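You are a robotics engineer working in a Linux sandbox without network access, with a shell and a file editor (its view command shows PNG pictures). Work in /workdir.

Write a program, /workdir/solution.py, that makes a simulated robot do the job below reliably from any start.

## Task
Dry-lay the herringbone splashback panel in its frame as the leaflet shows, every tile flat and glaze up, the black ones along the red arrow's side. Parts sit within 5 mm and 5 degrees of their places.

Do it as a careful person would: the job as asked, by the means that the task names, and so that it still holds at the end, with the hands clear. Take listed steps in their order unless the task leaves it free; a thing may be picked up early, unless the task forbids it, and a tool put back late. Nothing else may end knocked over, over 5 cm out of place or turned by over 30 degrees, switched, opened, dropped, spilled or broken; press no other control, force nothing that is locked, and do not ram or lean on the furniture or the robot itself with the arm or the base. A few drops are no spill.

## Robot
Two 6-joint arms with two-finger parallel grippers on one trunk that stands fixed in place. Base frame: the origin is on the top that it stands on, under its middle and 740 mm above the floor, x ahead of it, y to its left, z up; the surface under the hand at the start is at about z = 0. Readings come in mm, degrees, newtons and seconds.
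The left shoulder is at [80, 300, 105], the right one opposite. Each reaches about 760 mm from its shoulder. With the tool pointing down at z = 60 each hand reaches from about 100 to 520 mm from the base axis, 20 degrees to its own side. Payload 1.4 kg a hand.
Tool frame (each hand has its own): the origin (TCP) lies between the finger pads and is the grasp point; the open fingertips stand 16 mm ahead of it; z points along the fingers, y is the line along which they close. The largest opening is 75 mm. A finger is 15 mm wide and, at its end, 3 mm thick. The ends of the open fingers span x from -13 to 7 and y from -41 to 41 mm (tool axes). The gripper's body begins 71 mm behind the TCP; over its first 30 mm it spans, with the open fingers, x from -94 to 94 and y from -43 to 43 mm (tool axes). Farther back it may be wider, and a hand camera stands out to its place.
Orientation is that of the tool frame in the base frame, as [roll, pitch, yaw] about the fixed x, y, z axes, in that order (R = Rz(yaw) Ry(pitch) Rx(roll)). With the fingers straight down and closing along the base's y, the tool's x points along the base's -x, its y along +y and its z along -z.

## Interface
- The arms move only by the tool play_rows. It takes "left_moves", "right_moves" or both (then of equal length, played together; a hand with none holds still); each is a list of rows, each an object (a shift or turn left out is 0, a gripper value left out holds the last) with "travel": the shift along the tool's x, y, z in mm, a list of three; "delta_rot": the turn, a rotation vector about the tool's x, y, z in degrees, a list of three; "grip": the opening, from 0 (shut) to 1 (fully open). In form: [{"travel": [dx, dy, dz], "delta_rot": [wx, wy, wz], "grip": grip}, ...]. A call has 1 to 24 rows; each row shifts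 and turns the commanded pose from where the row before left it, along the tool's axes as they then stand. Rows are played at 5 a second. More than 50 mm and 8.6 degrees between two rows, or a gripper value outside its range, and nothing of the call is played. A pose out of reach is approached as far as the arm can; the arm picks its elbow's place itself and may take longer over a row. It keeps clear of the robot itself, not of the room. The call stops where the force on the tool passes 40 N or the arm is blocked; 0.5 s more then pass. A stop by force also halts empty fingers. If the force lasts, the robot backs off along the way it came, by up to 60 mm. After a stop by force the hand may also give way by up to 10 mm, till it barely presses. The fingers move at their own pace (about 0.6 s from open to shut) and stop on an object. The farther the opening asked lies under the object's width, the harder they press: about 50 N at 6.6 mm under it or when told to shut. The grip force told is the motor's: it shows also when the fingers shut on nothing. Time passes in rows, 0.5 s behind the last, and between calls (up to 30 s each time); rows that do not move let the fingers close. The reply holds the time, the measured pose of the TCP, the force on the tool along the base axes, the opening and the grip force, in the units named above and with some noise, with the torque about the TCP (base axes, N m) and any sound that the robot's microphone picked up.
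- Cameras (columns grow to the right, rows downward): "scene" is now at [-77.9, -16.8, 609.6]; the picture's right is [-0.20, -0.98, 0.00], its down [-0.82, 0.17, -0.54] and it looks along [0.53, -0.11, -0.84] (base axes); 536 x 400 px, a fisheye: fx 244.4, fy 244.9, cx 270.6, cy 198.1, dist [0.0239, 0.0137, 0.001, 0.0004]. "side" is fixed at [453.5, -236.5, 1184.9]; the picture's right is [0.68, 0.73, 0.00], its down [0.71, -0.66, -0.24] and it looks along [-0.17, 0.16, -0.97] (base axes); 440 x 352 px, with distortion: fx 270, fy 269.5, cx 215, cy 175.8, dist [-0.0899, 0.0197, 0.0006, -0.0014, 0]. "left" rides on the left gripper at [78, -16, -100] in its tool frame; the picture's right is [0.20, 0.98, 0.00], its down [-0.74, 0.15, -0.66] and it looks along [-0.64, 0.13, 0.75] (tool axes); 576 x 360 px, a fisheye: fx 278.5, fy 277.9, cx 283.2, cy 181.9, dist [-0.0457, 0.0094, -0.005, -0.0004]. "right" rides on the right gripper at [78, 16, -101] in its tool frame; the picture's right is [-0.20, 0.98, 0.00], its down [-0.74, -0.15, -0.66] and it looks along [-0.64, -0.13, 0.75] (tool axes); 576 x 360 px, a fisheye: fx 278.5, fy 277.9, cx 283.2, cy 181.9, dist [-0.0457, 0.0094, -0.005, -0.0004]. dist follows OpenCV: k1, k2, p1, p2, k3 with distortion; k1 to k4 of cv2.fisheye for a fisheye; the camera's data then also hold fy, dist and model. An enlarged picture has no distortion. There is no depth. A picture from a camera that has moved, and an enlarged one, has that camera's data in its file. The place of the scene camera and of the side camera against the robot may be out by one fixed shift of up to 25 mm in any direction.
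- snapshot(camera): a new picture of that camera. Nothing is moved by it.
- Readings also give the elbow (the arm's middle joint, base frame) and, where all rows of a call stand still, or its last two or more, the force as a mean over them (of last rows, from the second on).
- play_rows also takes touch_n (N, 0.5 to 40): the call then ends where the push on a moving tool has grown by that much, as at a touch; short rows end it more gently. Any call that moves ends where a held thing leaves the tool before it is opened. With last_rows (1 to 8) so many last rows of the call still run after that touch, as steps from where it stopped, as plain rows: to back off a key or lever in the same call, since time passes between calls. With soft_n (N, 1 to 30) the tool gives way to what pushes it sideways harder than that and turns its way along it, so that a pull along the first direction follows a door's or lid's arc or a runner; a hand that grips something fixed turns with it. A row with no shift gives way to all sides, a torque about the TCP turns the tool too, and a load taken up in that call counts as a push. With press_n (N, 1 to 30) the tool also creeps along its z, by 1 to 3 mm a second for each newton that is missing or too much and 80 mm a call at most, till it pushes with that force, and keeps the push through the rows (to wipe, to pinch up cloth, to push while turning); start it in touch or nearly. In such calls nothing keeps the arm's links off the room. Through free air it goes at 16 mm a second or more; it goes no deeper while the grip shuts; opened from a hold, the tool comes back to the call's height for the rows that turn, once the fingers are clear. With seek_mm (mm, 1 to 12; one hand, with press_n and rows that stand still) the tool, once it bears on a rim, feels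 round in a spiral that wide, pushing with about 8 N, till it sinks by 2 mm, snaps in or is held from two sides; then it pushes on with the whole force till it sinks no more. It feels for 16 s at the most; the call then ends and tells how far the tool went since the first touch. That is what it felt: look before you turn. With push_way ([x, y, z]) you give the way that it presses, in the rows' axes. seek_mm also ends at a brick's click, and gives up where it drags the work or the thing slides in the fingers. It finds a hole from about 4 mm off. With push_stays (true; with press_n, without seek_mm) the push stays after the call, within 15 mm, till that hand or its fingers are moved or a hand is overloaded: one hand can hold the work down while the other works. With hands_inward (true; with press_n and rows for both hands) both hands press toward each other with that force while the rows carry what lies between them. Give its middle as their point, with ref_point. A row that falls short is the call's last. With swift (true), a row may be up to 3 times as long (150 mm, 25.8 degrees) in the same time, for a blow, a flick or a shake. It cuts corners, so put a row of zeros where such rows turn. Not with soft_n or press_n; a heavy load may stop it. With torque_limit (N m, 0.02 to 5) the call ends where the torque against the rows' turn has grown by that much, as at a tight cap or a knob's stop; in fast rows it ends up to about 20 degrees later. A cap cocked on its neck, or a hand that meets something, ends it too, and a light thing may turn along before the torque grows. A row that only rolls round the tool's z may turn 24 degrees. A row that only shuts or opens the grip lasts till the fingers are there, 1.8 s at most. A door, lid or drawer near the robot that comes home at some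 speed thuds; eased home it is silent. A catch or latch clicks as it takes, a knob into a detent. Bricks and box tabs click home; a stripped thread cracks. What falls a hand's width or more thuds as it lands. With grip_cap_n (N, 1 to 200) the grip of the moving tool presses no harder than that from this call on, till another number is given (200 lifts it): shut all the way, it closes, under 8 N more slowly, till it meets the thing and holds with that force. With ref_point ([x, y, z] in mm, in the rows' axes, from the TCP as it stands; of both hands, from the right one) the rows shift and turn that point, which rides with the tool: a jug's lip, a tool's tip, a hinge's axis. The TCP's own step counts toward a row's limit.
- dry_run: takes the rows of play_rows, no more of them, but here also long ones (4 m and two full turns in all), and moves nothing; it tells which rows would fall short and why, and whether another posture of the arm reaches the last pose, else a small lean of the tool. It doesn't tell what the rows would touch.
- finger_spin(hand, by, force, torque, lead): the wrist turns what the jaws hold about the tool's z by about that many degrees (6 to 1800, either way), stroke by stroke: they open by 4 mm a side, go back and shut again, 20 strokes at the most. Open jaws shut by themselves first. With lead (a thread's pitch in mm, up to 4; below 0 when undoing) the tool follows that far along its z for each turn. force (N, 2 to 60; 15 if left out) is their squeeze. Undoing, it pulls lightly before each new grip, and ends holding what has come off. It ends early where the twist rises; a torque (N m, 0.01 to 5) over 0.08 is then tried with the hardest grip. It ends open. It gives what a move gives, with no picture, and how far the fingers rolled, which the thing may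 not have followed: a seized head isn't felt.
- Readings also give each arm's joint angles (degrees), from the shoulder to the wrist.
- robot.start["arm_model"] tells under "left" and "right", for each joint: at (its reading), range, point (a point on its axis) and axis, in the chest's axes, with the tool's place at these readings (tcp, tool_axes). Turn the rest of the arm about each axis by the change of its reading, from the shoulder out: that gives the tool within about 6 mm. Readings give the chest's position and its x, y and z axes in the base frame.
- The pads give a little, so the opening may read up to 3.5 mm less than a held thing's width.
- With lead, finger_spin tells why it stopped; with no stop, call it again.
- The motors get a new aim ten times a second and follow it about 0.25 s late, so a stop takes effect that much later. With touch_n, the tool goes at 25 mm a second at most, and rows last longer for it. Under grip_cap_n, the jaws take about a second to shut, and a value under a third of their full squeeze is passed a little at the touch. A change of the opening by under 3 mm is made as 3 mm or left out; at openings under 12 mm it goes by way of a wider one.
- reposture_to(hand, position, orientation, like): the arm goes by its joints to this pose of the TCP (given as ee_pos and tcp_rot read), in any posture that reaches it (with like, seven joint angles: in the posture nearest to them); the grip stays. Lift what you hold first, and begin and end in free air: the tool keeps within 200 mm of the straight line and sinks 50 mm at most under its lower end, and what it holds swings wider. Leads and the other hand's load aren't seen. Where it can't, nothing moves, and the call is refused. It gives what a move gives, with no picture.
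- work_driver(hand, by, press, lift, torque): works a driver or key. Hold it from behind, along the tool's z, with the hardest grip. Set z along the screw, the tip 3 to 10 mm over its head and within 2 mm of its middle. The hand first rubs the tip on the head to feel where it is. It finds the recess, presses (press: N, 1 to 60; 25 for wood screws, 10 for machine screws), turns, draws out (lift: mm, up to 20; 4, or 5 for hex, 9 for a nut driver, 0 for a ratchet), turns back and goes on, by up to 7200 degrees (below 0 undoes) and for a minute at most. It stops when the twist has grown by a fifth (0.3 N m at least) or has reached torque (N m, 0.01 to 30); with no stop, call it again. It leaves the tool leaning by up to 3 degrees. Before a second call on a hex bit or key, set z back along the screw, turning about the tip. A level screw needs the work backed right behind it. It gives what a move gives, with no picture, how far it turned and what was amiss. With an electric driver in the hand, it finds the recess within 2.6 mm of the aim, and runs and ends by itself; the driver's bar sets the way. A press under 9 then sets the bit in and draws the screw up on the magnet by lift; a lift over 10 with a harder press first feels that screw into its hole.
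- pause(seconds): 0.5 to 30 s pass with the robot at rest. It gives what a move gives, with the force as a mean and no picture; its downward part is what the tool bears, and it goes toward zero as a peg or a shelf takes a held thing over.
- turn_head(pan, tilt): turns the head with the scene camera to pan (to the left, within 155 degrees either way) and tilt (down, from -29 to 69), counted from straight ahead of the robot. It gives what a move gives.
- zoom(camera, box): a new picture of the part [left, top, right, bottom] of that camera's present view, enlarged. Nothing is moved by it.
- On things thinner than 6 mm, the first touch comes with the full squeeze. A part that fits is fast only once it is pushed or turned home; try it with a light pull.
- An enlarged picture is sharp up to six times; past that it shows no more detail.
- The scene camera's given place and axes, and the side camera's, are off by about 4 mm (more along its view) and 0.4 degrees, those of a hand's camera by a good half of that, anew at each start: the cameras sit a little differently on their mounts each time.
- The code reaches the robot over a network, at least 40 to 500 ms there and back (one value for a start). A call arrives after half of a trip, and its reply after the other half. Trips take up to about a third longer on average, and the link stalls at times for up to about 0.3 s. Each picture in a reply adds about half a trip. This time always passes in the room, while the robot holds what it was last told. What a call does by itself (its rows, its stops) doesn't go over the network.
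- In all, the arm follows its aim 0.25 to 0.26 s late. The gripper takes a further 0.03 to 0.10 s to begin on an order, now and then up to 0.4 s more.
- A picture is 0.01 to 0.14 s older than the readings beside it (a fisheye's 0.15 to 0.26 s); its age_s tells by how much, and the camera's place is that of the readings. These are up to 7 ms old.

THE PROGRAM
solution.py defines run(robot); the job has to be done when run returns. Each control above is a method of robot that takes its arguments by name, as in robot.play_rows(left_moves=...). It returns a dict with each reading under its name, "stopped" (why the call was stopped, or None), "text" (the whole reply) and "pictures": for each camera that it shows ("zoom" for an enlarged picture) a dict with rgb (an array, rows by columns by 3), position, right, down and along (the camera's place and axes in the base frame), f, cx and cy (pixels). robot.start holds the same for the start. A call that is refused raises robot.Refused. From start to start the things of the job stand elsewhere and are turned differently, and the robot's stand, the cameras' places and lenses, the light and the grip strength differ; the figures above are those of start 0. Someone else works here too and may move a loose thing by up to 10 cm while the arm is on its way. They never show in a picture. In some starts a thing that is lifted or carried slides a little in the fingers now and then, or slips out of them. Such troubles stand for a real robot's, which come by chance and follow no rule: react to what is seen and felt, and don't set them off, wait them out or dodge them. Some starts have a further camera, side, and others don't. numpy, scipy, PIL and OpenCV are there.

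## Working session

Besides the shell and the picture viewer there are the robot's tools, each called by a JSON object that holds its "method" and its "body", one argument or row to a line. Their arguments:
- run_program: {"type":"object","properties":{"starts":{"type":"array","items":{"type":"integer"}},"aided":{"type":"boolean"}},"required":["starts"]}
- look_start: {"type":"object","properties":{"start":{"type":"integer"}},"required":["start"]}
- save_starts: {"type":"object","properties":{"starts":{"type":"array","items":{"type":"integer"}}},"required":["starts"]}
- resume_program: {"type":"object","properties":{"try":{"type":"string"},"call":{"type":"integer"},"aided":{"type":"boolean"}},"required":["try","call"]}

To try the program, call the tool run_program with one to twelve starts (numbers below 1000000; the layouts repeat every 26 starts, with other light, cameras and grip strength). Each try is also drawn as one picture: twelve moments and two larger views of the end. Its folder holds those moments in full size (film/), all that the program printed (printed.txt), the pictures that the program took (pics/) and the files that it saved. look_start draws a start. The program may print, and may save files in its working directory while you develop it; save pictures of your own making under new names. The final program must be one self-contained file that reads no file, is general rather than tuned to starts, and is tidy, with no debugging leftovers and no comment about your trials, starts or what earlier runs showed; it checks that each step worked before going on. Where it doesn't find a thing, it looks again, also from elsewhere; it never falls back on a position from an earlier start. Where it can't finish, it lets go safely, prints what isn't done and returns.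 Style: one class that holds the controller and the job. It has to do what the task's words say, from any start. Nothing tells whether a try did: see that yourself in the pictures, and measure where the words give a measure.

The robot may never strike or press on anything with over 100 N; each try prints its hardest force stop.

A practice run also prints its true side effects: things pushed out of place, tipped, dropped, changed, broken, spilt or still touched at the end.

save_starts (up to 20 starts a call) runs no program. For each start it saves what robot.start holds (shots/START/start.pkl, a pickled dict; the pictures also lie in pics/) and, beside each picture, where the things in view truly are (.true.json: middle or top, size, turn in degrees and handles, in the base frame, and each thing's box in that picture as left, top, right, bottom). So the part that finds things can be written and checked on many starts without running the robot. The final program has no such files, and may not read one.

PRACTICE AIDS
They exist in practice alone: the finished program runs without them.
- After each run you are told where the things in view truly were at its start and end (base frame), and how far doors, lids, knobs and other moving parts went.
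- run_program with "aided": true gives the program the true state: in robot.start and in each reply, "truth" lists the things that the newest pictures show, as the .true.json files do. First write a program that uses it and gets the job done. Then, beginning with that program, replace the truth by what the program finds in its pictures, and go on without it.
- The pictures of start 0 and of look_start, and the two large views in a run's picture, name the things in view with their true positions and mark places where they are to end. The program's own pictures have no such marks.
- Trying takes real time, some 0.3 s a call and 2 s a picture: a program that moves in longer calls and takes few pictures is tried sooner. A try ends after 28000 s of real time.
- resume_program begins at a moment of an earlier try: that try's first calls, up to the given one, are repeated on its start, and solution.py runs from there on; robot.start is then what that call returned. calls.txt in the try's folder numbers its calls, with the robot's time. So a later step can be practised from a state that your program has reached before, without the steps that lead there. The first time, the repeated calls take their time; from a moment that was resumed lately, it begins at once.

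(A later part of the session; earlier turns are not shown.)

```bash
cd /workdir && cat src/a*.py src/b*.py
```

```text
"""Dry-lays the herringbone splashback panel in its frame, tile by tile in the leaflet's order.

The scene camera maps the bench. Every pick and every placing is then guided by the hand's own camera,
which fits the outlines of the tiles and of the frame and so also learns the arm's error.
Lengths are in mm. Poses are 4 x 4 matrices; a "change" is a shift and a rotation vector in the outer axes.
A step that fails raises RuntimeError, after which the bench is looked over again.
"""
import itertools
import math
from types import SimpleNamespace as Record

import cv2
import numpy as np
from scipy.linalg import block_diag
from scipy.optimize import linprog
from scipy.spatial.transform import Rotation

# Tiles: length, width and height. A tile's origin is the middle of its underside, its x runs along its length.
TILE = {'white': (103, 51, 12), 'green': (103, 51, 12), 'blue': (51, 51, 12), 'black': (103, 21, 16)}
# Their glaze: half length, half width, radius of its upper edge.
GLAZE = {'white': (50.6, 24.65, 0.6), 'green': (50.6, 24.65, 0.6), 'blue': (24.65, 24.65, 0.6), 'black': (50.3, 9.3, 4.5)}

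# The frame: its origin is on the bench under its middle, its x points to the red arrow.
OPENING = np.array([115.0, 156.0])
BATTEN, BOARD, BATTEN_TOP = 20.0, 9.4, 15.6
MODULE, PENCIL_ROW = 52.0, 22.0

# The leaflet's steps: kind, first column (from the left), first row (from the black row, which is -1), columns, rows.
LEAFLET = [
    [('black', 0, -1, 2, 1), ('black', 2, -1, 2, 1), ('black', 4, -1, 2, 1)],
    [('blue', 0, 0, 1, 1), ('white', 0, 1, 1, 2), ('white', 1, 0, 1, 2), ('blue', 2, 0, 1, 1)],
    [('green', 3, 0, 2, 1), ('green', 2, 1, 2, 1), ('green', 1, 2, 2, 1), ('green', 0, 3, 2, 1)],
    [('white', 3, 2, 1, 2), ('white', 4, 1, 1, 2), ('white', 5, 0, 1, 2)],
    [('blue', 2, 3, 1, 1), ('blue', 5, 2, 1, 1), ('green', 4, 3, 2, 1)],
]

# The arm: swing, shoulder, elbow, wrist pitch, wrist tilt, roll.
SHOULDER_OUT, UPPER_ARM, FOREARM, WRIST_LINK = 20.0, 264.0, math.hypot(245, 60), 74.0
FOREARM_BEND = math.atan2(60, 245)
WRIST_IN_TOOL = np.array([-44.0, 0.0, -166.3])
JOINT_LOW = np.array([-140, -80, 27, -83, -80, -112])
JOINT_HIGH = np.array([140, 112, 170, 85, 80, 112])

# The hand, in tool axes; a finger's y counts from its pad.
FULL_OPENING = 75.0
TIP_AHEAD, TIP_HALF_LENGTH, TIP_THICKNESS = 16.0, 7.0, 3.6
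TIP_CORNER = np.array([7.2, 1.8, 16.0])
FINGER_HULLS = [np.array([[x, y, z] for x, y, z in part], float) for part in (
    [(8, -.5, 16), (8, 3.5, 16), (-9, -.5, 16), (-9, 3.5, 16), (9, -.5, 0), (9, 7, 0), (-17, -.5, 0), (-17, 7, 0)],
    [(9, -.5, 0), (9, 7, 0), (-17, -.5, 0), (10, -.5, -52), (8, 28, -48), (-60, -.5, -52), (8, 28, -70), (-60, 28, -70)])]
SHUT_FINGERS = np.vstack([np.linspace([x0, 3.5 * side, 16], [x1, 26 * side, -48], 33) for x0, x1 in ((8, 9), (-9, -52)) for side in (1, -1)])
BODY_HULL = np.array(list(itertools.product((3, -94), (-46, 46), (-68, -100))), float)
HAND_BALLS = np.array([[0, 38, 4, 10], [0, -38, 4, 10], [-25, 0, -20, 10], [0, 52, -58, 14], [0, -52, -58, 14],
                       [-52, 52, -58, 14], [-52, -52, -58, 14], [-75, 30, -86, 18], [-75, -30, -86, 18],
                       [78, 0, -100, 18], [-44, 0, -125, 34]], float)
MAST = (np.array([0.0, 0.0, 0.0]), np.array([-100.0, 0.0, 480.0]))

# What the robot itself keeps apart. Balls (x, y, z, radius) on a finger and on the hand; rods (two ends, radius) of its body.
GUARDED_FINGER = np.array([[-3, 0, 11, 5], [-36, 6, -27, 10], [3, 15, -45, 7], [-68, 3, -82, 27]], float)
GUARDED_HAND = np.array([[86, 18, -114, 8], [-46, 0, -154, 63]], float)
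GUARDED_BASE = [([0, 0, 0], [0, 0, 100], 67), ([0, 69, 35], [0, -69, 35], 50)]
GUARDED_MAST = [([38, 0, 0], [-147, 0, 480], 29), ([-5, 0, 0], [-5, 0, 75], 49)]

# The corners of the bench's map, which has cells of 2 mm.
MAP_LOW, MAP_HIGH = np.array([-300, -1000]), np.array([860, 1000])

WOOD = np.array([165.0, 126.0, 86.0])
LEANS = (0, 10, -10, 20, -20, 30, -30, 38)
GRIP_DEPTH = {'white': 4.5, 'green': 4.5, 'blue': 4.5, 'black': 8.0}
HOVER = 42.0
STEPS_PER_PLACE = 16
UP = np.array([0.0, 0.0, 1.0])
CUBE = np.array(list(itertools.product((-1, 1), repeat=3)), float)


def make_pose(rotation, position=(0, 0, 0)):
    pose = np.eye(4)
    pose[:3, :3], pose[:3, 3] = rotation, position
    return pose


def shift(x, y, z=0.0):
    return make_pose(np.eye(3), (x, y, z))


def turn(axis, degrees):
    return make_pose(cv2.Rodrigues(np.eye(3)['xyz'.index(axis)] * math.radians(degrees))[0])


def flat(x, y, yaw, z=0.0):
    return shift(x, y, z) @ turn('z', yaw)


def inverse(pose):
    return make_pose(pose[:3, :3].T, -pose[:3, :3].T @ pose[:3, 3])


def transform(pose, points):
    return np.asarray(points, float) @ pose[:3, :3].T + pose[:3, 3]


def moved(pose, change):
    change = np.asarray(change, float)
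    return make_pose(cv2.Rodrigues(change[3:])[0] @ pose[:3, :3], pose[:3, 3] + change[:3])


def change_between(start, end):
    return np.r_[end[:3, 3] - start[:3, 3], Rotation.from_matrix(end[:3, :3] @ start[:3, :3].T).as_rotvec()]


def size_of(change):
    """How far a change moves the ends of a tile."""
    return math.hypot(np.linalg.norm(change[:3]), 45 * np.linalg.norm(change[3:]))


def yaw_of(pose):
    """The direction that is square to the pose's y, in degrees: a tile's length, or the way a hand faces."""
    return math.degrees(math.atan2(-pose[0, 1], pose[1, 1]))


def tilt_of(pose):
    return math.degrees(math.acos(min(1.0, pose[2, 2])))


def wrapped(degrees, period=360):
    return (degrees + period / 2) % period - period / 2


def spread(across, up, tilt, yaw):
    """Standard deviations of a change, from mm and degrees."""
    return np.array([across, across, up, *np.radians([tilt, tilt, yaw])])


def rectangle(pose, length, width, z=0.0):
    return transform(pose, np.array([[1, 1, 0], [-1, 1, 0], [-1, -1, 0], [1, -1, 0]]) * [length / 2, width / 2, 0] + z * UP)


def gap(one, other):
    """Room between two convex outlines seen from above; below zero where they overlap."""
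    sides = np.vstack([np.roll(outline[:, :2], 1, 0) - outline[:, :2] for outline in (one, other)])
    normals = sides[:, ::-1] * [1, -1] / (np.linalg.norm(sides, axis=1, keepdims=True) + 1e-9)
    a, b = one[:, :2] @ normals.T, other[:, :2] @ normals.T
    return max((a.min(0) - b.max(0)).max(), (b.min(0) - a.max(0)).max())


def room_between(balls, rods):
    """The least room between these balls (x, y, z, radius) and these rods (two ends, radius)."""
    starts, ends, radii = (np.array(column, float) for column in zip(*rods))
    offsets, spans = balls[:, None, :3] - starts, ends - starts
    along = np.clip((offsets * spans).sum(-1) / (spans ** 2).sum(-1), 0, 1)
    return (np.linalg.norm(offsets - along[..., None] * spans, axis=-1) - balls[:, 3:] - radii).min()


def among(thing, things):
    return any(thing is other for other in things)


def ramp(values, low, high):
    return np.clip((values - low) / (high - low), 0, 1)


# How well the pose of a thing is known before a look, along its own axes.
FIXED = spread(0.002, 0.002, 0.0005, 0.0005)
LOOSE = spread(4, 0.005, 0.005, 2)
LAID = spread(1.2, 0.005, 0.005, 0.8)
HELD = np.array([1.5, 0.7, 0.5, *np.radians([0.5, 0.6, 0.8])])
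ASKEW = spread(4, 6, 8, 4)
PERCHED = spread(3, 1.5, 1.5, 2)
# The parts of an arm's error: six joint offsets, four sags, the base's shift, and what is left at the present pose.
ARM_DOUBT = np.diag(np.r_[np.radians([1, 1, 1, 2.5, 2.5, 2.5, 0.7, 0.7, 0.7, 0.7]), 14, 14, 1.5, spread(2, 1.5, 0.9, 0.9)] ** 2)


class Tiler:
    """The controller of both arms and the job that it does."""

    def __init__(self, robot):
        self.robot = robot
        self.arms = [self.make_arm('left', 0), self.make_arm('right', 1)]
        self.take_readings(robot.start)
        for arm in self.arms:
            arm.command = arm.reading
            arm.mount = inverse(arm.reading) @ self.camera_pose(robot.start['pictures'][arm.name])
            arm.lens = arm.mount
        self.scene_pose = self.camera_pose(robot.start['pictures']['scene'])
        self.scene_correction = np.eye(4)
        self.frame = None
        self.bench = None
        self.park_swings = itertools.cycle((68, 105, 35))
        self.tiles = []
        self.fallen = []
        self.setbacks = []
        self.slots = [self.make_slot(*entry) for step in LEAFLET for entry in step]

    def make_arm(self, name, index):
        start = self.robot.start
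        base = np.array(start['chest position'], float)
        base[:2] += start['arm_model'][name]['point'][0][:2]
        return Record(name=name, index=index, base=base, reading=None, command=None, width=None, held=None, hold=None, grasp=None,
                      lost=None, error=np.zeros(19), doubt=ARM_DOUBT.copy(), backdrop=0.0, calibrated=False)

    @staticmethod
    def make_slot(kind, column, row, columns, rows):
        """A tile's place in the frame. The aim leaves a little room at the battens that are met last."""
        x = OPENING[0] - (PENCIL_ROW / 2 if row < 0 else PENCIL_ROW + MODULE * (row + rows / 2))
        y = OPENING[1] - MODULE * (column + columns / 2)
        yaw = 90 if columns > rows else 0
        spare = {(3, 2): 1.2, (4, 1): 0.6}.get((column, row), 0.0)
        return Record(kind=kind, place=flat(x, y, yaw, BOARD), tile=None, steps=0, widened=0, nudges=0,
                      name=f'{kind} tile (column {column + 1}, row {row + 2})',
                      aim=flat(x + 0.006 * (OPENING[0] - x) + 0.1, 0.994 * y - spare, yaw, BOARD))

    # ---------------------------------------------------------------- kinematics

    @staticmethod
    def posture(arm, tool):
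        """Joint angles and joint places for a tool pose, as near as the arm can stretch."""
        wrist = tool[:3, 3] + tool[:3, :3] @ WRIST_IN_TOOL
        swing = math.atan2(wrist[1] - arm.base[1], wrist[0] - arm.base[0])
        out, across = np.array([math.cos(swing), math.sin(swing), 0]), np.array([-math.sin(swing), math.cos(swing), 0])
        pitch = math.atan2(out @ tool[:3, 2], tool[2, 2]) % (2 * math.pi)
        sideways = across @ tool[:3, :3]
        shoulder = arm.base + SHOULDER_OUT * out
        hinge = wrist - WRIST_LINK * (math.sin(pitch) * out + math.cos(pitch) * UP)
        ahead, above = (hinge - shoulder) @ out, hinge[2] - shoulder[2]
        bend = math.acos(max(-1, min(1, (ahead ** 2 + above ** 2 - UPPER_ARM ** 2 - FOREARM ** 2) / (2 * UPPER_ARM * FOREARM))))
        lift = math.atan2(ahead, above) - math.atan2(FOREARM * math.sin(bend), UPPER_ARM + FOREARM * math.cos(bend))
        elbow = shoulder + UPPER_ARM * (math.sin(lift) * out + math.cos(lift) * UP)
        angles = np.array([swing, lift, bend + FOREARM_BEND, pitch - lift - bend - FOREARM_BEND,
                           -math.asin(max(-1, min(1, sideways[2]))), math.atan2(sideways[0], sideways[1])])
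        return Record(angles=angles, pitch=pitch, out=out, across=across, chain=np.array([shoulder, elbow, hinge, wrist]))

    def error_map(self, arm, tool):
        """The matrix that turns the parts of the arm's error into a change of the tool's pose."""
        posture = self.posture(arm, tool)
        shoulder, elbow, hinge, wrist = posture.chain
        tilt_axis = math.cos(posture.pitch) * posture.out - math.sin(posture.pitch) * UP
        axes = np.array([UP, posture.across, posture.across, posture.across, tilt_axis, tool[:3, 2]])
        levers = tool[:3, 3] - np.array([arm.base, shoulder, elbow, hinge, wrist, wrist])
        joints = np.vstack([np.cross(axes, levers).T, axes.T])
        loads = [(wrist - shoulder) @ posture.out / 400, (wrist - elbow) @ posture.out / 250,
                 math.sin(posture.pitch), math.sin(posture.angles[4])]
        return np.hstack([joints, joints[:, 1:5] * loads, np.eye(6)[:, :3], np.eye(6)])

    def true_pose(self, arm):
        return moved(arm.reading, self.error_map(arm, arm.reading) @ arm.error)

    def reading_for(self, arm, tool):
        reading = tool
        for _ in range(3):
            reading = moved(tool, -self.error_map(arm, reading) @ arm.error)
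        return reading

    def learn_error(self, arm, change, covariance):
        """Kalman update from a picture which moved the tool's estimate by this change."""
        to_pose = self.error_map(arm, arm.reading)
        before = to_pose @ arm.doubt @ to_pose.T
        gain = arm.doubt @ to_pose.T @ np.linalg.inv(before)
        arm.error = arm.error + gain @ change
        arm.doubt = arm.doubt - gain @ (before - covariance) @ gain.T
        arm.doubt[13:, 13:] += np.diag(spread(0.5, 0.4, 0.25, 0.25) ** 2)

    def take_readings(self, reply):
        for arm in self.arms:
            reading = make_pose(Rotation.from_euler('xyz', reply[arm.name + '_tcp_rot'], degrees=True).as_matrix(),
                                reply[arm.name + '_ee_pos'])
            if arm.reading is not None:
                way = change_between(arm.reading, reading)
                kept = np.r_[np.ones(13), np.full(6, math.exp(-np.linalg.norm(way[:3]) / 250 - np.linalg.norm(way[3:]) / 1.2))]
                arm.error = arm.error * kept
                arm.doubt = arm.doubt * np.outer(kept, kept)
                arm.doubt[13:, 13:] += np.diag(spread(2, 1.5, 0.9, 0.9) ** 2) * (1 - kept[-1] ** 2)
            arm.reading, arm.width = reading, reply[arm.name + '_width']

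    def room_to_body(self, arm, tool, chain, opening):
        """How near the arm and its load come to the limit that the robot keeps round its own body."""
        shoulder, elbow, hinge, _ = chain
        finger = GUARDED_FINGER + [0, opening / 2, 0, 0]
        hand = np.vstack([finger, finger * [1, -1, 1, 1], GUARDED_HAND * [1, -np.sign(arm.base[1]), 1, 1]])
        if arm.held is not None:
            hand = np.vstack([hand, np.c_[rectangle(arm.hold, *TILE[arm.held.kind][:2]), [-8] * 4]])
        hand[:, :3] = transform(tool, hand[:, :3])
        own, other = ([(base * [1, 1, 0] + start, base * [1, 1, 0] + end, radius) for start, end, radius in GUARDED_BASE]
                      for base in (arm.base, self.arms[1 - arm.index].base))
        other.append((other[0][1], other[0][1] + UPPER_ARM * UP, 53))
        forearm = np.c_[np.linspace(hinge, elbow, 4), [42] * 4]
        return min(room_between(hand, own + [(shoulder, elbow, 53)]), room_between(np.vstack([hand, forearm]), other + GUARDED_MAST))

    def clearances(self, arm, tool, opening):
        """What a pose leaves to spare, in degrees or mm: at the joints' ends, the robot's body, the bench and the leaflet."""
        own, reading = shift(*-arm.error[10:13]) @ tool, self.reading_for(arm, tool)
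        posture = self.posture(arm, own)
        for angles, slack in ((posture.angles, [3, 3, 0, 3, 3, 3]), (self.posture(arm, reading).angles, [0, 0, 9, 0, 0, 0])):
            yield (np.minimum(np.degrees(angles) - JOINT_LOW, JOINT_HIGH - np.degrees(angles)) + slack).min()
        yield self.room_to_body(arm, reading, posture.chain, opening)
        hand, radii = HAND_BALLS[:, :3].copy(), HAND_BALLS[:, 3]
        hand[:7, 1] -= np.sign(hand[:7, 1]) * (FULL_OPENING - opening) / 2
        hand = transform(tool, hand)
        yield (hand[3:, 2] - radii[3:]).min() - 17
        if self.bench is not None:
            _, elbow, hinge, wrist = posture.chain + arm.error[10:13]
            load = np.zeros((0, 3)) if arm.held is None else self.footprint(arm.held, tool @ arm.hold)
            balls = np.vstack([hand, wrist, hinge, (hinge + elbow) / 2, elbow, load])
            under_leaning_leaflet = balls - 0.2 * balls[:, 2:] * self.frame.pose[:3, 0]
            yield (self.bench.to_leaflet[self.cells(under_leaning_leaflet)] - np.r_[radii, 38, 40, 35, 40, [5] * len(load)]).min() - 7
            if not self.bench.top[self.cells(tool[:3, 3])]:
                yield 270 - math.dist(own[:2, 3], arm.base[:2])

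    def within_reach(self, arm, tool, margin=0.0, opening=FULL_OPENING):
        return all(clearance >= margin for clearance in self.clearances(arm, tool, opening))

    @staticmethod
    def cells(points):
        cells = (np.clip(points[..., :2], MAP_LOW, MAP_HIGH - 2) - MAP_LOW).astype(int) // 2
        return cells[..., 0], cells[..., 1]

    @staticmethod
    def about_base(arm, swing, radius, z, facing=0.0, lean=0.0):
        """A tool pose in the arm's own terms; a positive lean points the fingers the way the hand faces."""
        return flat(*arm.base[:2], swing) @ flat(radius, 0, facing, z) @ turn('y', 180 - lean)

    def route(self, arm, start, goal, opening, leeway):
        """Poses that lead round the arm's base from start to goal, drawing in where needed, and with hardly less room than these two."""
        def terms(tool):
            x, y = tool[:2, 3] - arm.base[:2]
            swing = math.degrees(math.atan2(y, x))
            rest = change_between(turn('y', 180), turn('z', -yaw_of(tool)) @ tool)[3:]
            return np.r_[swing, math.hypot(x, y), tool[2, 3], wrapped(yaw_of(tool) - swing), np.degrees(rest)]

        def leg(a, b):
            way = np.abs(b - a)
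            length = math.hypot(math.radians(way[0]) * max(a[1], b[1]), way[1], way[2])
            count = math.ceil(max(length / 32, (abs(b[0] - a[0] + b[3] - a[3]) + way[4:].sum()) / 7, way[3] / 10, way[0] / 7, 1))
            return [flat(*arm.base[:2], c[0]) @ flat(c[1], 0, c[3], c[2]) @ moved(turn('y', 180), np.r_[0, 0, 0, np.radians(c[4:])])
                    for c in np.linspace(a, b, count + 1)[1:]]

        first, last = terms(start), terms(goal)
        choices = [[first, last]]
        for radius in (max(first[1], last[1]), min(first[1], last[1]), 400, 330, 260, 200):
            for upright in (False, True) if arm.held is None else (False,):
                stops = [np.r_[end[0], radius, end[2:4], end[4:] * (not upright)] for end in (first, last)]
                choices.append([first, *stops, last])
        best, most = None, -math.inf
        at_ends = min(*self.clearances(arm, start, opening), *self.clearances(arm, goal, opening))
        for stops in choices:
            poses = [pose for a, b in zip(stops, stops[1:]) if np.abs(a - b).max() > 0.01 for pose in leg(a, b)] or [goal]
            room = min(min(self.clearances(arm, pose, opening)) for pose in poses)
            if room > most:
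                best, most = poses, room
            if room > min(at_ends - 2, 8):
                break
        if most < min(at_ends, 0) - leeway:
            raise RuntimeError(f'no free way for the {arm.name} arm')
        return best

    # ---------------------------------------------------------------- moving

    def play(self, arm, commands, opening=None):
        """Sends the arm through these commanded poses; tells whether it got through them all."""
        for first in range(0, len(commands), 24):
            rows = []
            for command in commands[first:first + 24]:
                row = change_between(np.eye(4), inverse(arm.command) @ command)
                rows.append({'travel': row[:3].tolist(), 'delta_rot': np.degrees(row[3:]).tolist()})
                if opening is not None:
                    rows[-1]['grip'] = min(1.0, opening / FULL_OPENING)
                arm.command = command
            try:
                reply = self.robot.play_rows(**{arm.name + '_moves': rows})
            except self.robot.Refused as refusal:
                arm.command = arm.reading
                raise RuntimeError(f'a move was refused: {refusal}')
            self.take_readings(reply)
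            through = not reply['stopped'] and not any('out of reach' in key for key in reply)
            if not through:
                arm.command = arm.reading
            if arm.held is not None and opening is None and arm.width < TILE[arm.held.kind][1] - 6:
                self.lose(arm, self.let_go(arm))
                self.fallen.append(self.stray(arm.lost.kind, arm.lost.pose))
                raise RuntimeError('the tile slipped out of the fingers')
            if not through:
                return False
        return True

    def move_by(self, arm, change, step=15.0, opening=None):
        """A straight move of the command, in rows of about this length."""
        change = np.asarray(change, float)
        count = math.ceil(max(np.linalg.norm(change[:3]) / step, np.linalg.norm(change[3:]) / 0.08, 1))
        return self.play(arm, [moved(arm.command, change * (i + 1) / count) for i in range(count)], opening)

    def move_to(self, arm, goal, step=15.0, opening=None):
        """A straight move through free air."""
        done = self.move_by(arm, change_between(arm.command, self.reading_for(arm, goal)), step, opening)
        if size_of(change_between(arm.command, arm.reading)) > 7:
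            arm.command = arm.reading
        return done

    def travel(self, arm, goal, opening=None, leeway=4):
        """A longer move through free air, with the other arm out of the way."""
        for _ in range(3):
            poses = self.route(arm, self.true_pose(arm), goal, arm.width if opening is None else opening, leeway)
            commands = [self.reading_for(arm, pose) for pose in poses]
            lead = change_between(arm.command, commands[0])
            if np.linalg.norm(lead[:3]) > 45 or np.linalg.norm(lead[3:]) > 0.14:
                commands.insert(0, moved(arm.command, lead / 2))
            self.play(arm, commands + commands[-1:], opening)
            miss = size_of(change_between(self.true_pose(arm), goal))
            if miss > 7:
                arm.command = arm.reading
            if miss < 14:
                return
        raise RuntimeError(f'the {arm.name} arm did not get where it was sent')

    def settle(self, arm, goal, sideways, up, lead=8.0, tries=6):
        """Creeps up on a pose by the readings, to these tolerances. The command leads by so much at most, which limits the push."""
        for attempt in range(tries + 1):
            miss = change_between(self.true_pose(arm), goal)
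            near = size_of(miss * [1, 1, 0, 1, 1, 1]) < sideways and abs(miss[2]) < up
            if near or attempt == tries:
                return near
            ahead = change_between(arm.reading, moved(arm.command, miss * (0.8 if attempt else 1.0)))
            if attempt:
                ahead = np.clip(ahead, -spread(lead, lead, 3, 3), spread(lead, lead, 3, 3))
            if not self.move_by(arm, change_between(arm.command, moved(arm.reading, ahead)), 4) and attempt:
                return False

    def relax(self, arm):
        """Takes the push off the hand, so that it does not jump when it lets go."""
        lead = change_between(arm.reading, arm.command)[:3]
        excess = lead - np.clip(lead, [-2.5, -2.5, -5], [2.5, 2.5, 2])
        if np.abs(excess).max() > 1:
            self.move_by(arm, np.r_[-excess, 0, 0, 0])

    def set_opening(self, arm, opening):
        self.play(arm, [arm.command], opening)

    @staticmethod
    def raised(arm, tool, height):
        """The pose so far above; once clear of the tiles it also draws in, as the arm reaches less far higher up."""
        out = tool[:2, 3] - arm.base[:2]
        radius = np.linalg.norm(out)
        return shift(*(-out / radius * 0.4 * max(0.0, height - 22) * ramp(radius, 380, 460)), height) @ tool

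    def rise(self, arm):
        """Up to the height at which the hand and its load pass over everything."""
        tool = self.true_pose(arm)
        missing = HOVER + TIP_AHEAD + 8 - tool[2, 3]
        if missing > 6:
            self.move_by(arm, [0, 0, min(missing, 20), 0, 0, 0], 7)
            self.move_to(arm, self.raised(arm, tool, missing))

    def park(self, arm, swing=68.0):
        goal = self.about_base(arm, math.copysign(swing, arm.base[1]), 200, 110)
        if size_of(change_between(self.true_pose(arm), goal)) > 30:
            self.rise(arm)
            self.travel(arm, goal, leeway=math.inf)

    def let_go(self, arm):
        tile, arm.held = arm.held, None
        tile.pose = self.true_pose(arm) @ arm.hold
        return tile
```

```bash
cd /workdir && cat src/c*.py
```

```text
    # ---------------------------------------------------------------- pictures

    @staticmethod
    def camera_pose(picture):
        u, _, vt = np.linalg.svd(np.array([picture['right'], picture['down'], picture['along']], float).T)
        return make_pose(u @ vt, picture['position'])

    def zoom(self, camera, box):
        picture = self.robot.zoom(camera=camera, box=[float(edge) for edge in box])['pictures']['zoom']
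        return Record(rgb=self.balanced(np.asarray(picture['rgb'], np.float32)), f=picture['f'], centre=np.array([picture['cx'], picture['cy']]),
                      pose=self.camera_pose(picture), covered=np.zeros(np.shape(picture['rgb'])[:2], np.uint8))

    @staticmethod
    def balanced(rgb):
        """Takes out a camera's brightness and colour cast, by giving the wood its usual colour."""
        sample = np.log(rgb[::4, ::4].reshape(-1, 3) + 1)
        warm, cool = sample[:, 0] - sample[:, 1], sample[:, 2] - sample[:, 1]
        wood = sample[(warm - cool > 0.48) & (warm > 0.13) & (warm < 0.45) & (sample[:, 1] > 4.2)]
        if len(wood) < 300:
            return rgb
        gain = np.log(WOOD / WOOD[1]) - np.median(wood - wood[:, 1:2], 0) + math.log(WOOD[1]) - np.median(wood[:, 1])
        return rgb * np.float32(np.exp(gain))

    @staticmethod
    def pixels(view, points):
        local = transform(inverse(view.pose), points)
        return view.centre + view.f * local[..., :2] / np.maximum(local[..., 2:], 1.0)

    @staticmethod
    def in_sight(view, pixels):
        height, width = view.covered.shape
        x, y = np.clip(pixels[..., 0], 0, width - 1).astype(int), np.clip(pixels[..., 1], 0, height - 1).astype(int)
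        return (x > 2) & (y > 2) & (x < width - 3) & (y < height - 3) & (view.covered[y, x] == 0)

    def cover(self, view, points):
        """Marks the part of the picture that this convex piece of the robot takes up."""
        hull = cv2.convexHull(np.clip(self.pixels(view, points), -5000, 5000).round().astype(np.int32))
        cv2.fillConvexPoly(view.covered, hull, 1)
        cv2.polylines(view.covered, [hull], True, 1, 5)

    def hand_view(self, arm, box=(100, 0, 476, 250)):
        view = self.zoom(arm.name, box)
        view.tool = self.true_pose(arm)
        view.pose = view.tool @ arm.lens
        for hull, side in itertools.product(FINGER_HULLS, (1, -1)):
            self.cover(view, transform(view.tool, (hull + [0, arm.width / 2, 0]) * [1, side, 1]))
        self.cover(view, transform(view.tool, BODY_HULL))
        return view

    def box_round(self, camera, point, half):
        """A box in a fisheye's picture round this point, which is given in the camera's axes."""
        picture = self.robot.start['pictures'][camera]
        aside = math.hypot(*point[:2]) + 1e-6
        angle = math.atan2(aside, point[2])
        angle *= 1 + sum(k * angle ** (2 * i + 2) for i, k in enumerate(picture['dist']))
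        height, width = np.shape(picture['rgb'])[:2]
        middle = np.array([picture['cx'], picture['cy']]) + picture['f'] * angle * point[:2] / aside
        middle = np.clip(middle, half, [width - half, height - half])
        return np.r_[middle - half, middle + half]

    def scene_view(self, point, half=95):
        """An enlarged picture from the scene camera round this point of the bench."""
        view = self.zoom('scene', self.box_round('scene', transform(inverse(self.scene_correction @ self.scene_pose), point), half))
        view.pose = self.scene_correction @ view.pose
        for arm in self.arms:
            chain = np.vstack([arm.base * [1, 1, 0], self.posture(arm, arm.reading).chain]) + arm.error[10:13]
            for start, end in zip(chain, chain[1:]):
                self.cover(view, np.vstack([start + 36 * CUBE, end + 36 * CUBE]))
            hand = transform(self.true_pose(arm), HAND_BALLS[:, :3])[:, None] + 0.7 * HAND_BALLS[:, 3, None, None] * CUBE
            self.cover(view, np.vstack([*hand, chain[-1] + 30 * CUBE]))
        self.cover(view, np.vstack([MAST[0] + 30 * CUBE, MAST[1] + 8 * CUBE]))
        return view

    def find_fingertips(self, arm):
        """Where the hand's camera truly sits against the fingers, from the tips of the open fingers; None if unclear."""
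        view = self.zoom(arm.name, self.box_round(arm.name, transform(inverse(arm.mount), TIP_CORNER * [1, 0, 1]), 125))
        view.pose = arm.mount
        # The fingers stay dark from picture to picture, while dark things behind them do not.
        arm.backdrop = np.maximum(arm.backdrop, cv2.GaussianBlur(view.rgb.max(-1), (0, 0), 0.8))
        normal_matrix, pull = np.zeros((3, 3)), np.zeros(3)
        rays = []
        for side in (1, -1):
            tip = (TIP_CORNER + [0, arm.width / 2, 0]) * [1, side, 1]
            x, y = self.pixels(view, tip).astype(int)
            window = arm.backdrop[y - 45:y + 70, x - 55:x + 56]
            finger = behind = np.percentile(window[-20:], 12)
            for least in (1.45, 1):
                labels = cv2.connectedComponents(np.uint8(window < least * (finger + behind) / 2))[1]
                rows, columns = np.nonzero(labels == np.bincount(labels[-8:].ravel(), minlength=2)[1:].argmax() + 1)
                if not len(rows) or rows.min() < 8:
                    return None
                column = columns[rows <= rows.min() + 3].mean()
                behind = np.median(window[rows.min() - 8:rows.min() - 3, int(column)])
            found = np.array([x - 55 + column, y - 45.5 + rows.min()])
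            ray = arm.mount[:3, :3] @ np.r_[(found - view.centre) / view.f, 1]
            rays.append((np.eye(3) - np.outer(ray, ray) / (ray @ ray), tip))
            normal_matrix += rays[-1][0]
            pull += rays[-1][0] @ tip
        place = np.linalg.solve(normal_matrix, pull)
        fits = all(np.linalg.norm(across @ (tip - place)) < 0.7 for across, tip in rays)
        return place if fits and np.linalg.norm(place - arm.mount[:3, 3]) < 11 else None

    # ---------------------------------------------------------------- coarse search in a view from above

    def from_above(self, views, low, high, z):
        """Colour classes on a level plane, in cells of 2 mm from its corner low to its corner high."""
        x, y = np.meshgrid(np.arange(low[0], high[0], 2.0), np.arange(low[1], high[1], 2.0), indexing='ij')
        points = np.stack([x, y, np.full_like(x, z)], -1)
        rgb, rank = np.zeros(points.shape, np.float32), np.zeros(x.shape)
        for view in views:
            pixels = self.pixels(view, points)
            own_rank = self.in_sight(view, pixels) / (1 + np.abs(pixels - len(view.rgb) / 2).max(-1))
            better = own_rank > rank
            rgb[better] = cv2.remap(cv2.blur(view.rgb, (2, 2)), pixels.astype(np.float32) + 0.5, None, cv2.INTER_LINEAR)[better]
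            rank[better] = own_rank[better]
        seen = rank > 0
        red, green, blue = (np.log(rgb + 8) - np.log(WOOD + 8)).transpose(2, 0, 1)
        warm, cool = red - green, blue - green
        thing = ramp(cool - warm, 0.18, 0.36) * seen
        classes = {'thing': thing, 'wood': seen - thing, 'red': ramp(warm, 0.25, 0.45) * seen,
                   'green': ramp(-warm - cool, 0.02, 0.16) * thing, 'blue': ramp(cool, 0.46, 0.58) * ramp(-warm, 0.35, 0.48) * thing}
        neutral = np.clip(thing - classes['green'] - classes['blue'], 0, 1)
        classes.update(black=neutral * ramp(-green, 0.35, 0.8), white=neutral * ramp(green, -0.2, 0.3))
        smooth = cv2.GaussianBlur(np.dstack([green, 2 * warm, 2 * cool]).astype(np.float32), (0, 0), 0.7)
        step = cv2.morphologyEx(smooth, cv2.MORPH_GRADIENT, np.ones((3, 3), np.uint8)).max(-1)
        classes['edge'] = ramp(step, 0.08, 0.25) * cv2.erode(np.uint8(seen), np.ones((5, 5), np.uint8))
        return Record(low=np.asarray(low[:2], float), seen=seen, **{name: np.float32(values) for name, values in classes.items()})

    @staticmethod
    def stencil(size, yaw, inner, outer):
        """Weights for the band between two distances from a rectangle's outline (below zero: inside it)."""
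        cells = np.arange(-(half := int(math.hypot(*np.add(size, 2 * max(outer, 0))) / 4) + 1), half + 1) * 2.0
        c, s = math.cos(math.radians(yaw)), math.sin(math.radians(yaw))
        distance = np.maximum(np.abs(c * cells[:, None] + s * cells) - size[0] / 2, np.abs(c * cells - s * cells[:, None]) - size[1] / 2)
        weights = (ramp(distance, inner - 1, inner + 1) * ramp(-distance, -outer - 1, 1 - outer)).astype(np.float32)
        return weights / weights.sum()

    def match(self, plan, size, yaws, inside, around, inside_band=(-99, -2), around_band=(5, 13), apart=24):
        """Places (score, x, y, yaw), best first, where a rectangle of one class lies within a band of another."""
        best, best_yaw = np.full(inside.shape, -9, np.float32), np.zeros(inside.shape)
        for yaw in yaws:
            score = sum(cv2.filter2D(2 * values - plan.seen, -1, self.stencil(size, yaw, *band), borderType=cv2.BORDER_CONSTANT)
                        for values, band in ((inside, inside_band), (around, around_band))) / 2
            best_yaw[score > best] = yaw
            best = np.maximum(best, score)
        rows, columns = np.nonzero((best == cv2.dilate(best, np.ones((apart // 2 | 1,) * 2, np.uint8))) & (best > 0.1))
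        return sorted(((best[i, j], *(plan.low + [2 * i, 2 * j]), best_yaw[i, j]) for i, j in zip(rows, columns)), reverse=True)

    def share(self, plan, values, pose, length, width):
        """The mean of a class over a rectangle."""
        along, across = np.meshgrid(np.linspace(-length / 2, length / 2, 25), np.linspace(-width / 2, width / 2, 13))
        cells = (transform(pose, np.stack([along, across, 0 * along], -1))[..., 1::-1] - plan.low[::-1]) / 2
        return float(cv2.remap(np.float32(values), np.float32(cells), None, cv2.INTER_LINEAR).mean())

    def has_colour(self, plan, kind, pose):
        """Highlights may bleach much of a glaze, so a little of its colour tells."""
        shares = {name: self.share(plan, getattr(plan, name), pose, *np.subtract(TILE[kind][:2], 8)) for name in TILE}
        if kind == 'green':
            return shares['green'] > 0.15
        if kind == 'white':
            return shares['green'] <= 0.15 and shares['blue'] + shares['black'] < 0.2
        return shares['green'] < 0.3 and (shares['black'] + shares['blue'] > 0.15 if kind == 'black' else shares['blue'] + shares['white'] > 0.35)

    # ---------------------------------------------------------------- exact fit of outlines

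    @staticmethod
    def outline(kind, eye):
        """Edges that an eye at this place in a thing's own axes sees: points, direction, outward normal, signal."""
        def silhouette(normal, out, top, radius):
            ahead, above = eye @ normal - out, eye[2] - top
            return normal * (out - radius + radius * above / math.hypot(ahead, above)) \
                + UP * (top - radius - radius * ahead / math.hypot(ahead, above))

        edges = []
        for axis, sign in itertools.product((0, 1), (1, -1)):
            normal, direction = sign * np.eye(3)[axis], np.eye(3)[1 - axis]
            if kind == 'frame':
                inner, half = OPENING[axis], OPENING[1 - axis] - 4
                if eye @ normal < inner:
                    lines = [(normal * (inner + 0.5) + UP * BATTEN_TOP, half, -normal, 'batten'),
                             (normal * inner + UP * BOARD, half, -normal, 'wood')]
                else:
                    lines = [(normal * inner + UP * BATTEN_TOP, half, -normal, 'wood')]
                if eye @ normal < inner + BATTEN:
                    lines.append((normal * (inner + BATTEN) + UP * BATTEN_TOP, half + BATTEN, normal, 'batten'))
                else:
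                    lines.append((normal * (inner + BATTEN) + UP * BOARD, half + BATTEN, normal, 'wood'))
            else:
                *halves, radius = GLAZE[kind]
                half = halves[1 - axis] - radius - 1.5
                beyond = eye @ normal - halves[axis]
                if beyond < 10:
                    lines = [(silhouette(normal, halves[axis], TILE[kind][2], radius), half, normal, kind)]
                elif kind == 'black':
                    # The lower its side is seen from, the farther up it mirrors the bench.
                    lines = [(normal * halves[axis] + UP * (9.5 + 3.3 * ramp(beyond / eye[2], 0.3, 0.9)), half, normal, 'glaze')]
                else:
                    lines = [(normal * (halves[axis] - 0.2) + UP * (TILE[kind][2] - 0.3), half, normal, 'top')]
            for middle, half, outward, signal in lines:
                count = max(6, int(half / (3 if kind == 'frame' else 2)))
                edges.append((middle + np.linspace(-half, half, count)[:, None] * direction, direction, outward, signal))
        return edges

    @staticmethod
    def solids(kind):
        """A thing as boxes in its own axes: lower and upper corner."""
        if kind != 'frame':
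            corner = np.array([*GLAZE[kind][:2], TILE[kind][2]])
            return [(corner * [-1, -1, 0], corner)]
        x, y = OPENING
        return [(np.array([x0, y0, 0]), np.array([x1, y1, BATTEN_TOP])) for x0, y0, x1, y1 in (
            (x, -y - BATTEN, x + BATTEN, y + BATTEN), (-x - BATTEN, -y - BATTEN, -x, y + BATTEN),
            (-x, y, x, y + BATTEN), (-x, -y - BATTEN, x, -y))]

    def find_edges(self, view, things, poses, reach):
        """Looks for the things' edges within this many mm of where these poses put them."""
        eye, parts = view.pose[:3, 3], []
        for index, (thing, pose) in enumerate(zip(things, poses)):
            on_wood = thing.kind == 'black' and thing.spread is not HELD and thing.pose[2, 3] < 3
            for points, direction, outward, signal in self.outline(thing.kind, transform(inverse(pose), eye)):
                signal = 'glaze' if on_wood else signal
                parts.append([points, transform(pose, points)] + [np.repeat([value], len(points), 0) for value in (
                    pose[:3, :3] @ direction, pose[:3, :3] @ outward, signal, index, len(parts), int(direction[0]))])
        local, points, direction, outward, signal, owner, line, axis = (np.concatenate(column) for column in zip(*parts))
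        pixels = self.pixels(view, points)
        along = self.pixels(view, points + direction) - pixels
        along /= np.linalg.norm(along, axis=1, keepdims=True) + 1e-9
        normal = along[:, ::-1] * [-1, 1]
        normal *= np.sign(((self.pixels(view, points + outward) - pixels) * normal).sum(1))[:, None]
        depth = (points - eye) @ view.pose[:3, 2]
        scale = np.hypot(view.f, ((pixels - view.centre) * normal).sum(1)) / np.maximum(depth, 1)
        shown = (depth > 20) & self.in_sight(view, pixels + 3 * normal) & self.in_sight(view, pixels - 3 * normal)
        # Far off and at a grazing angle, the edges of the frame and the panel run into each other.
        crowded = np.array([thing.kind == 'frame' or thing.spread is LAID for thing in things])[owner]
        shown &= ~crowded | (np.linalg.norm(points - eye, axis=1) < np.maximum(190, 3 * (eye[2] - points[:, 2])))
        for index, (thing, pose) in enumerate(zip(things, poses)):
            start = transform(inverse(pose), points)
            ray = transform(inverse(pose), eye) - start + 1e-9
            for low, high in self.solids(thing.kind):
                near, far = np.sort([(low - 0.6 - start) / ray, (high + 0.6 - start) / ray], 0)
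                shown &= (owner == index) | (np.maximum(near.max(1), 0) > far.min(1))
        total = np.bincount(owner, minlength=len(things))
        local, signal, owner, line, axis, pixels, along, normal, scale = (
            column[shown] for column in (local, signal, owner, line, axis, pixels, along, normal, scale))
        edges = Record(local=local, owner=owner, line=line, axis=axis, normal=normal, scale=scale, signal=signal, total=total,
                       pixels=pixels, found=np.zeros(len(owner), bool))
        if len(owner):
            offset, edges.found = self.find_steps(view, pixels, along, normal, signal, np.maximum(2.5, reach * scale))
            edges.pixels = pixels + offset[:, None] * normal
        return edges

    @staticmethod
    def find_steps(view, pixels, along, normal, signal, reach):
        """The strongest fall of each point's colour signal along its normal: its offset, and whether it is clear."""
        pace = np.maximum(0.5, reach / 20)
        offsets = np.arange(-25, 26) * pace[:, None]
        colours = sum(cv2.remap(view.rgb, np.float32((pixels + k * along)[:, None] + offsets[..., None] * normal[:, None]),
                                None, cv2.INTER_LINEAR, borderMode=cv2.BORDER_REPLICATE) for k in range(-2, 3)) / 5
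        red, green, blue = np.log(colours + 12).transpose(2, 0, 1)
        brightest = cv2.morphologyEx(np.maximum(np.maximum(red, green), blue), cv2.MORPH_OPEN, np.ones((1, 7), np.uint8))
        signals = {'green': 1.5 * (green - np.maximum(red, blue)), 'blue': blue - np.maximum(red, green),
                   'white': np.minimum(np.minimum(red, green), blue), 'black': -0.6 * brightest,
                   'top': blue, 'glaze': blue - red, 'wood': red - blue, 'batten': 2 * red}
        values = np.select([(signal == name)[:, None] for name in signals], list(signals.values()))
        fall = np.zeros_like(values)
        fall[:, 5:-5] = (values[:, 2:-8] + values[:, 3:-7] - values[:, 7:-3] - values[:, 8:-2]) / 2
        nearness = np.exp(-0.5 * (offsets / reach[:, None]) ** 2) * (np.abs(offsets) <= reach[:, None])
        row, peak = np.arange(len(pixels)), np.clip((fall * nearness).argmax(1), 5, 45)
        window = colours[row[:, None], peak[:, None] + np.arange(-4, 5)]
        contrast = window[:, :1] - window[:, -1:]
        inside = np.clip(((window - window[:, -1:]) * contrast).sum(-1) / ((contrast ** 2).sum(-1) + 1e-3), 0, 1)
        return (offsets[row, peak] + (inside.sum(1) - 4.5) * pace,
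                (fall[row, peak] > 0.1) & (np.abs(offsets[row, peak]) < reach - pace))

    def fit(self, view, pivot, covariance, things, reaches=(7, 4, 2.5, 1.5, 1.2), start=0.0):
        """Moves the camera (about the pivot) and the things till their outlines lie on the picture's edges.

        Each thing has a kind, a pose and a spread (in its own axes, or a covariance); a held tile rides with the camera.
        """
        count = len(things) + 1
        axes = [np.kron(np.eye(2), thing.pose[:3, :3]) for thing in things]
        priors = [np.linalg.inv(covariance)] + [
            a / thing.spread ** 2 @ a.T if thing.spread.ndim == 1 else np.linalg.inv(thing.spread) for a, thing in zip(axes, things)]
        changes = np.zeros((count, 6))
        changes[0] = start
        seen_from = Record(**vars(view))
        rides = np.array([among(thing, [arm.held for arm in self.arms]) for thing in things])
        rounded = np.array([thing.kind == 'black' for thing in things])

        def arrange():
            correction = moved(pivot, changes[0]) @ inverse(pivot)
            seen_from.pose = correction @ view.pose
            return [(correction if held else np.eye(4)) @ moved(thing.pose, change)
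                    for thing, change, held in zip(things, changes[1:], rides)]

        for reach in reaches:
            edges = self.find_edges(seen_from, things, arrange(), reach)
            rows = np.arange(len(edges.owner))[:, None]
            for _ in range(4):
                poses = np.array(arrange())
                origins = poses[edges.owner, :3, 3]
                points = np.einsum('nij,nj->ni', poses[edges.owner, :3, :3], edges.local) + origins
                miss = ((self.pixels(seen_from, points) - edges.pixels) * edges.normal).sum(1) / edges.scale
                local = transform(inverse(seen_from.pose), points)
                slope = np.c_[edges.normal, -(edges.normal * local[:, :2]).sum(1) / local[:, 2]] @ seen_from.pose[:3, :3].T
                slope /= np.linalg.norm(slope, axis=1, keepdims=True)
                jacobian = np.zeros((len(miss), 6 * count))
                jacobian[:, :6] = -np.c_[slope, np.cross(points - pivot[:3, 3] - changes[0, :3], slope)] * ~rides[edges.owner, None]
                jacobian[rows, 6 * edges.owner[:, None] + np.arange(6, 12)] = np.c_[slope, np.cross(points - origins, slope)]
                noise = (0.3 + 0.3 / edges.scale) * np.where(rounded[edges.owner], 1.8, 1.0)
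                weight = edges.found / noise ** 2 / (1 + (miss / np.maximum(0.8 * noise, reach / 4)) ** 2)
                # All points of one edge share a small error, and a thing may lie much farther off than expected.
                by_line = (np.unique(edges.line)[:, None] == edges.line) * weight
                shared = by_line / (by_line.sum(1) + 1e-9)[:, None]
                bias = shared @ noise / 2
                weighted = jacobian.T * weight - ((by_line @ jacobian).T * bias ** 2 / (1 + by_line.sum(1) * bias ** 2)) @ by_line
                prior = block_diag(*(part / (1 + change @ part @ change / 12) for part, change in zip(priors, changes)))
                information = weighted @ jacobian + prior
                changes -= np.linalg.solve(information, weighted @ miss + prior @ changes.ravel()).reshape(-1, 6)
        edges.miss, edges.agrees = miss, edges.found & (np.abs(miss) < 1.6 * noise)
        shown, agreeing = (np.bincount(2 * edges.owner + edges.axis, weights, 2 * len(things)).reshape(-1, 2)
                           for weights in (None, edges.agrees))
        doubt = np.linalg.inv(information)
        return Record(change=changes[0], poses=arrange(), camera=seen_from.pose, covariance=doubt[:6, :6], edges=edges,
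                      doubts=[doubt[i:i + 6, i:i + 6] for i in range(6, 6 * count, 6)],
                      agreeing=agreeing.sum(1), points=shown.sum(1), shown=shown.sum(1) / edges.total,
                      support=agreeing.sum(1) / np.maximum(shown.sum(1), 1), pinned=(agreeing / np.maximum(shown, 6)).min(1),
                      sides=[np.sum(np.bincount(edges.line, edges.agrees & (edges.owner == i)) >= 3) for i in range(len(things))])
```

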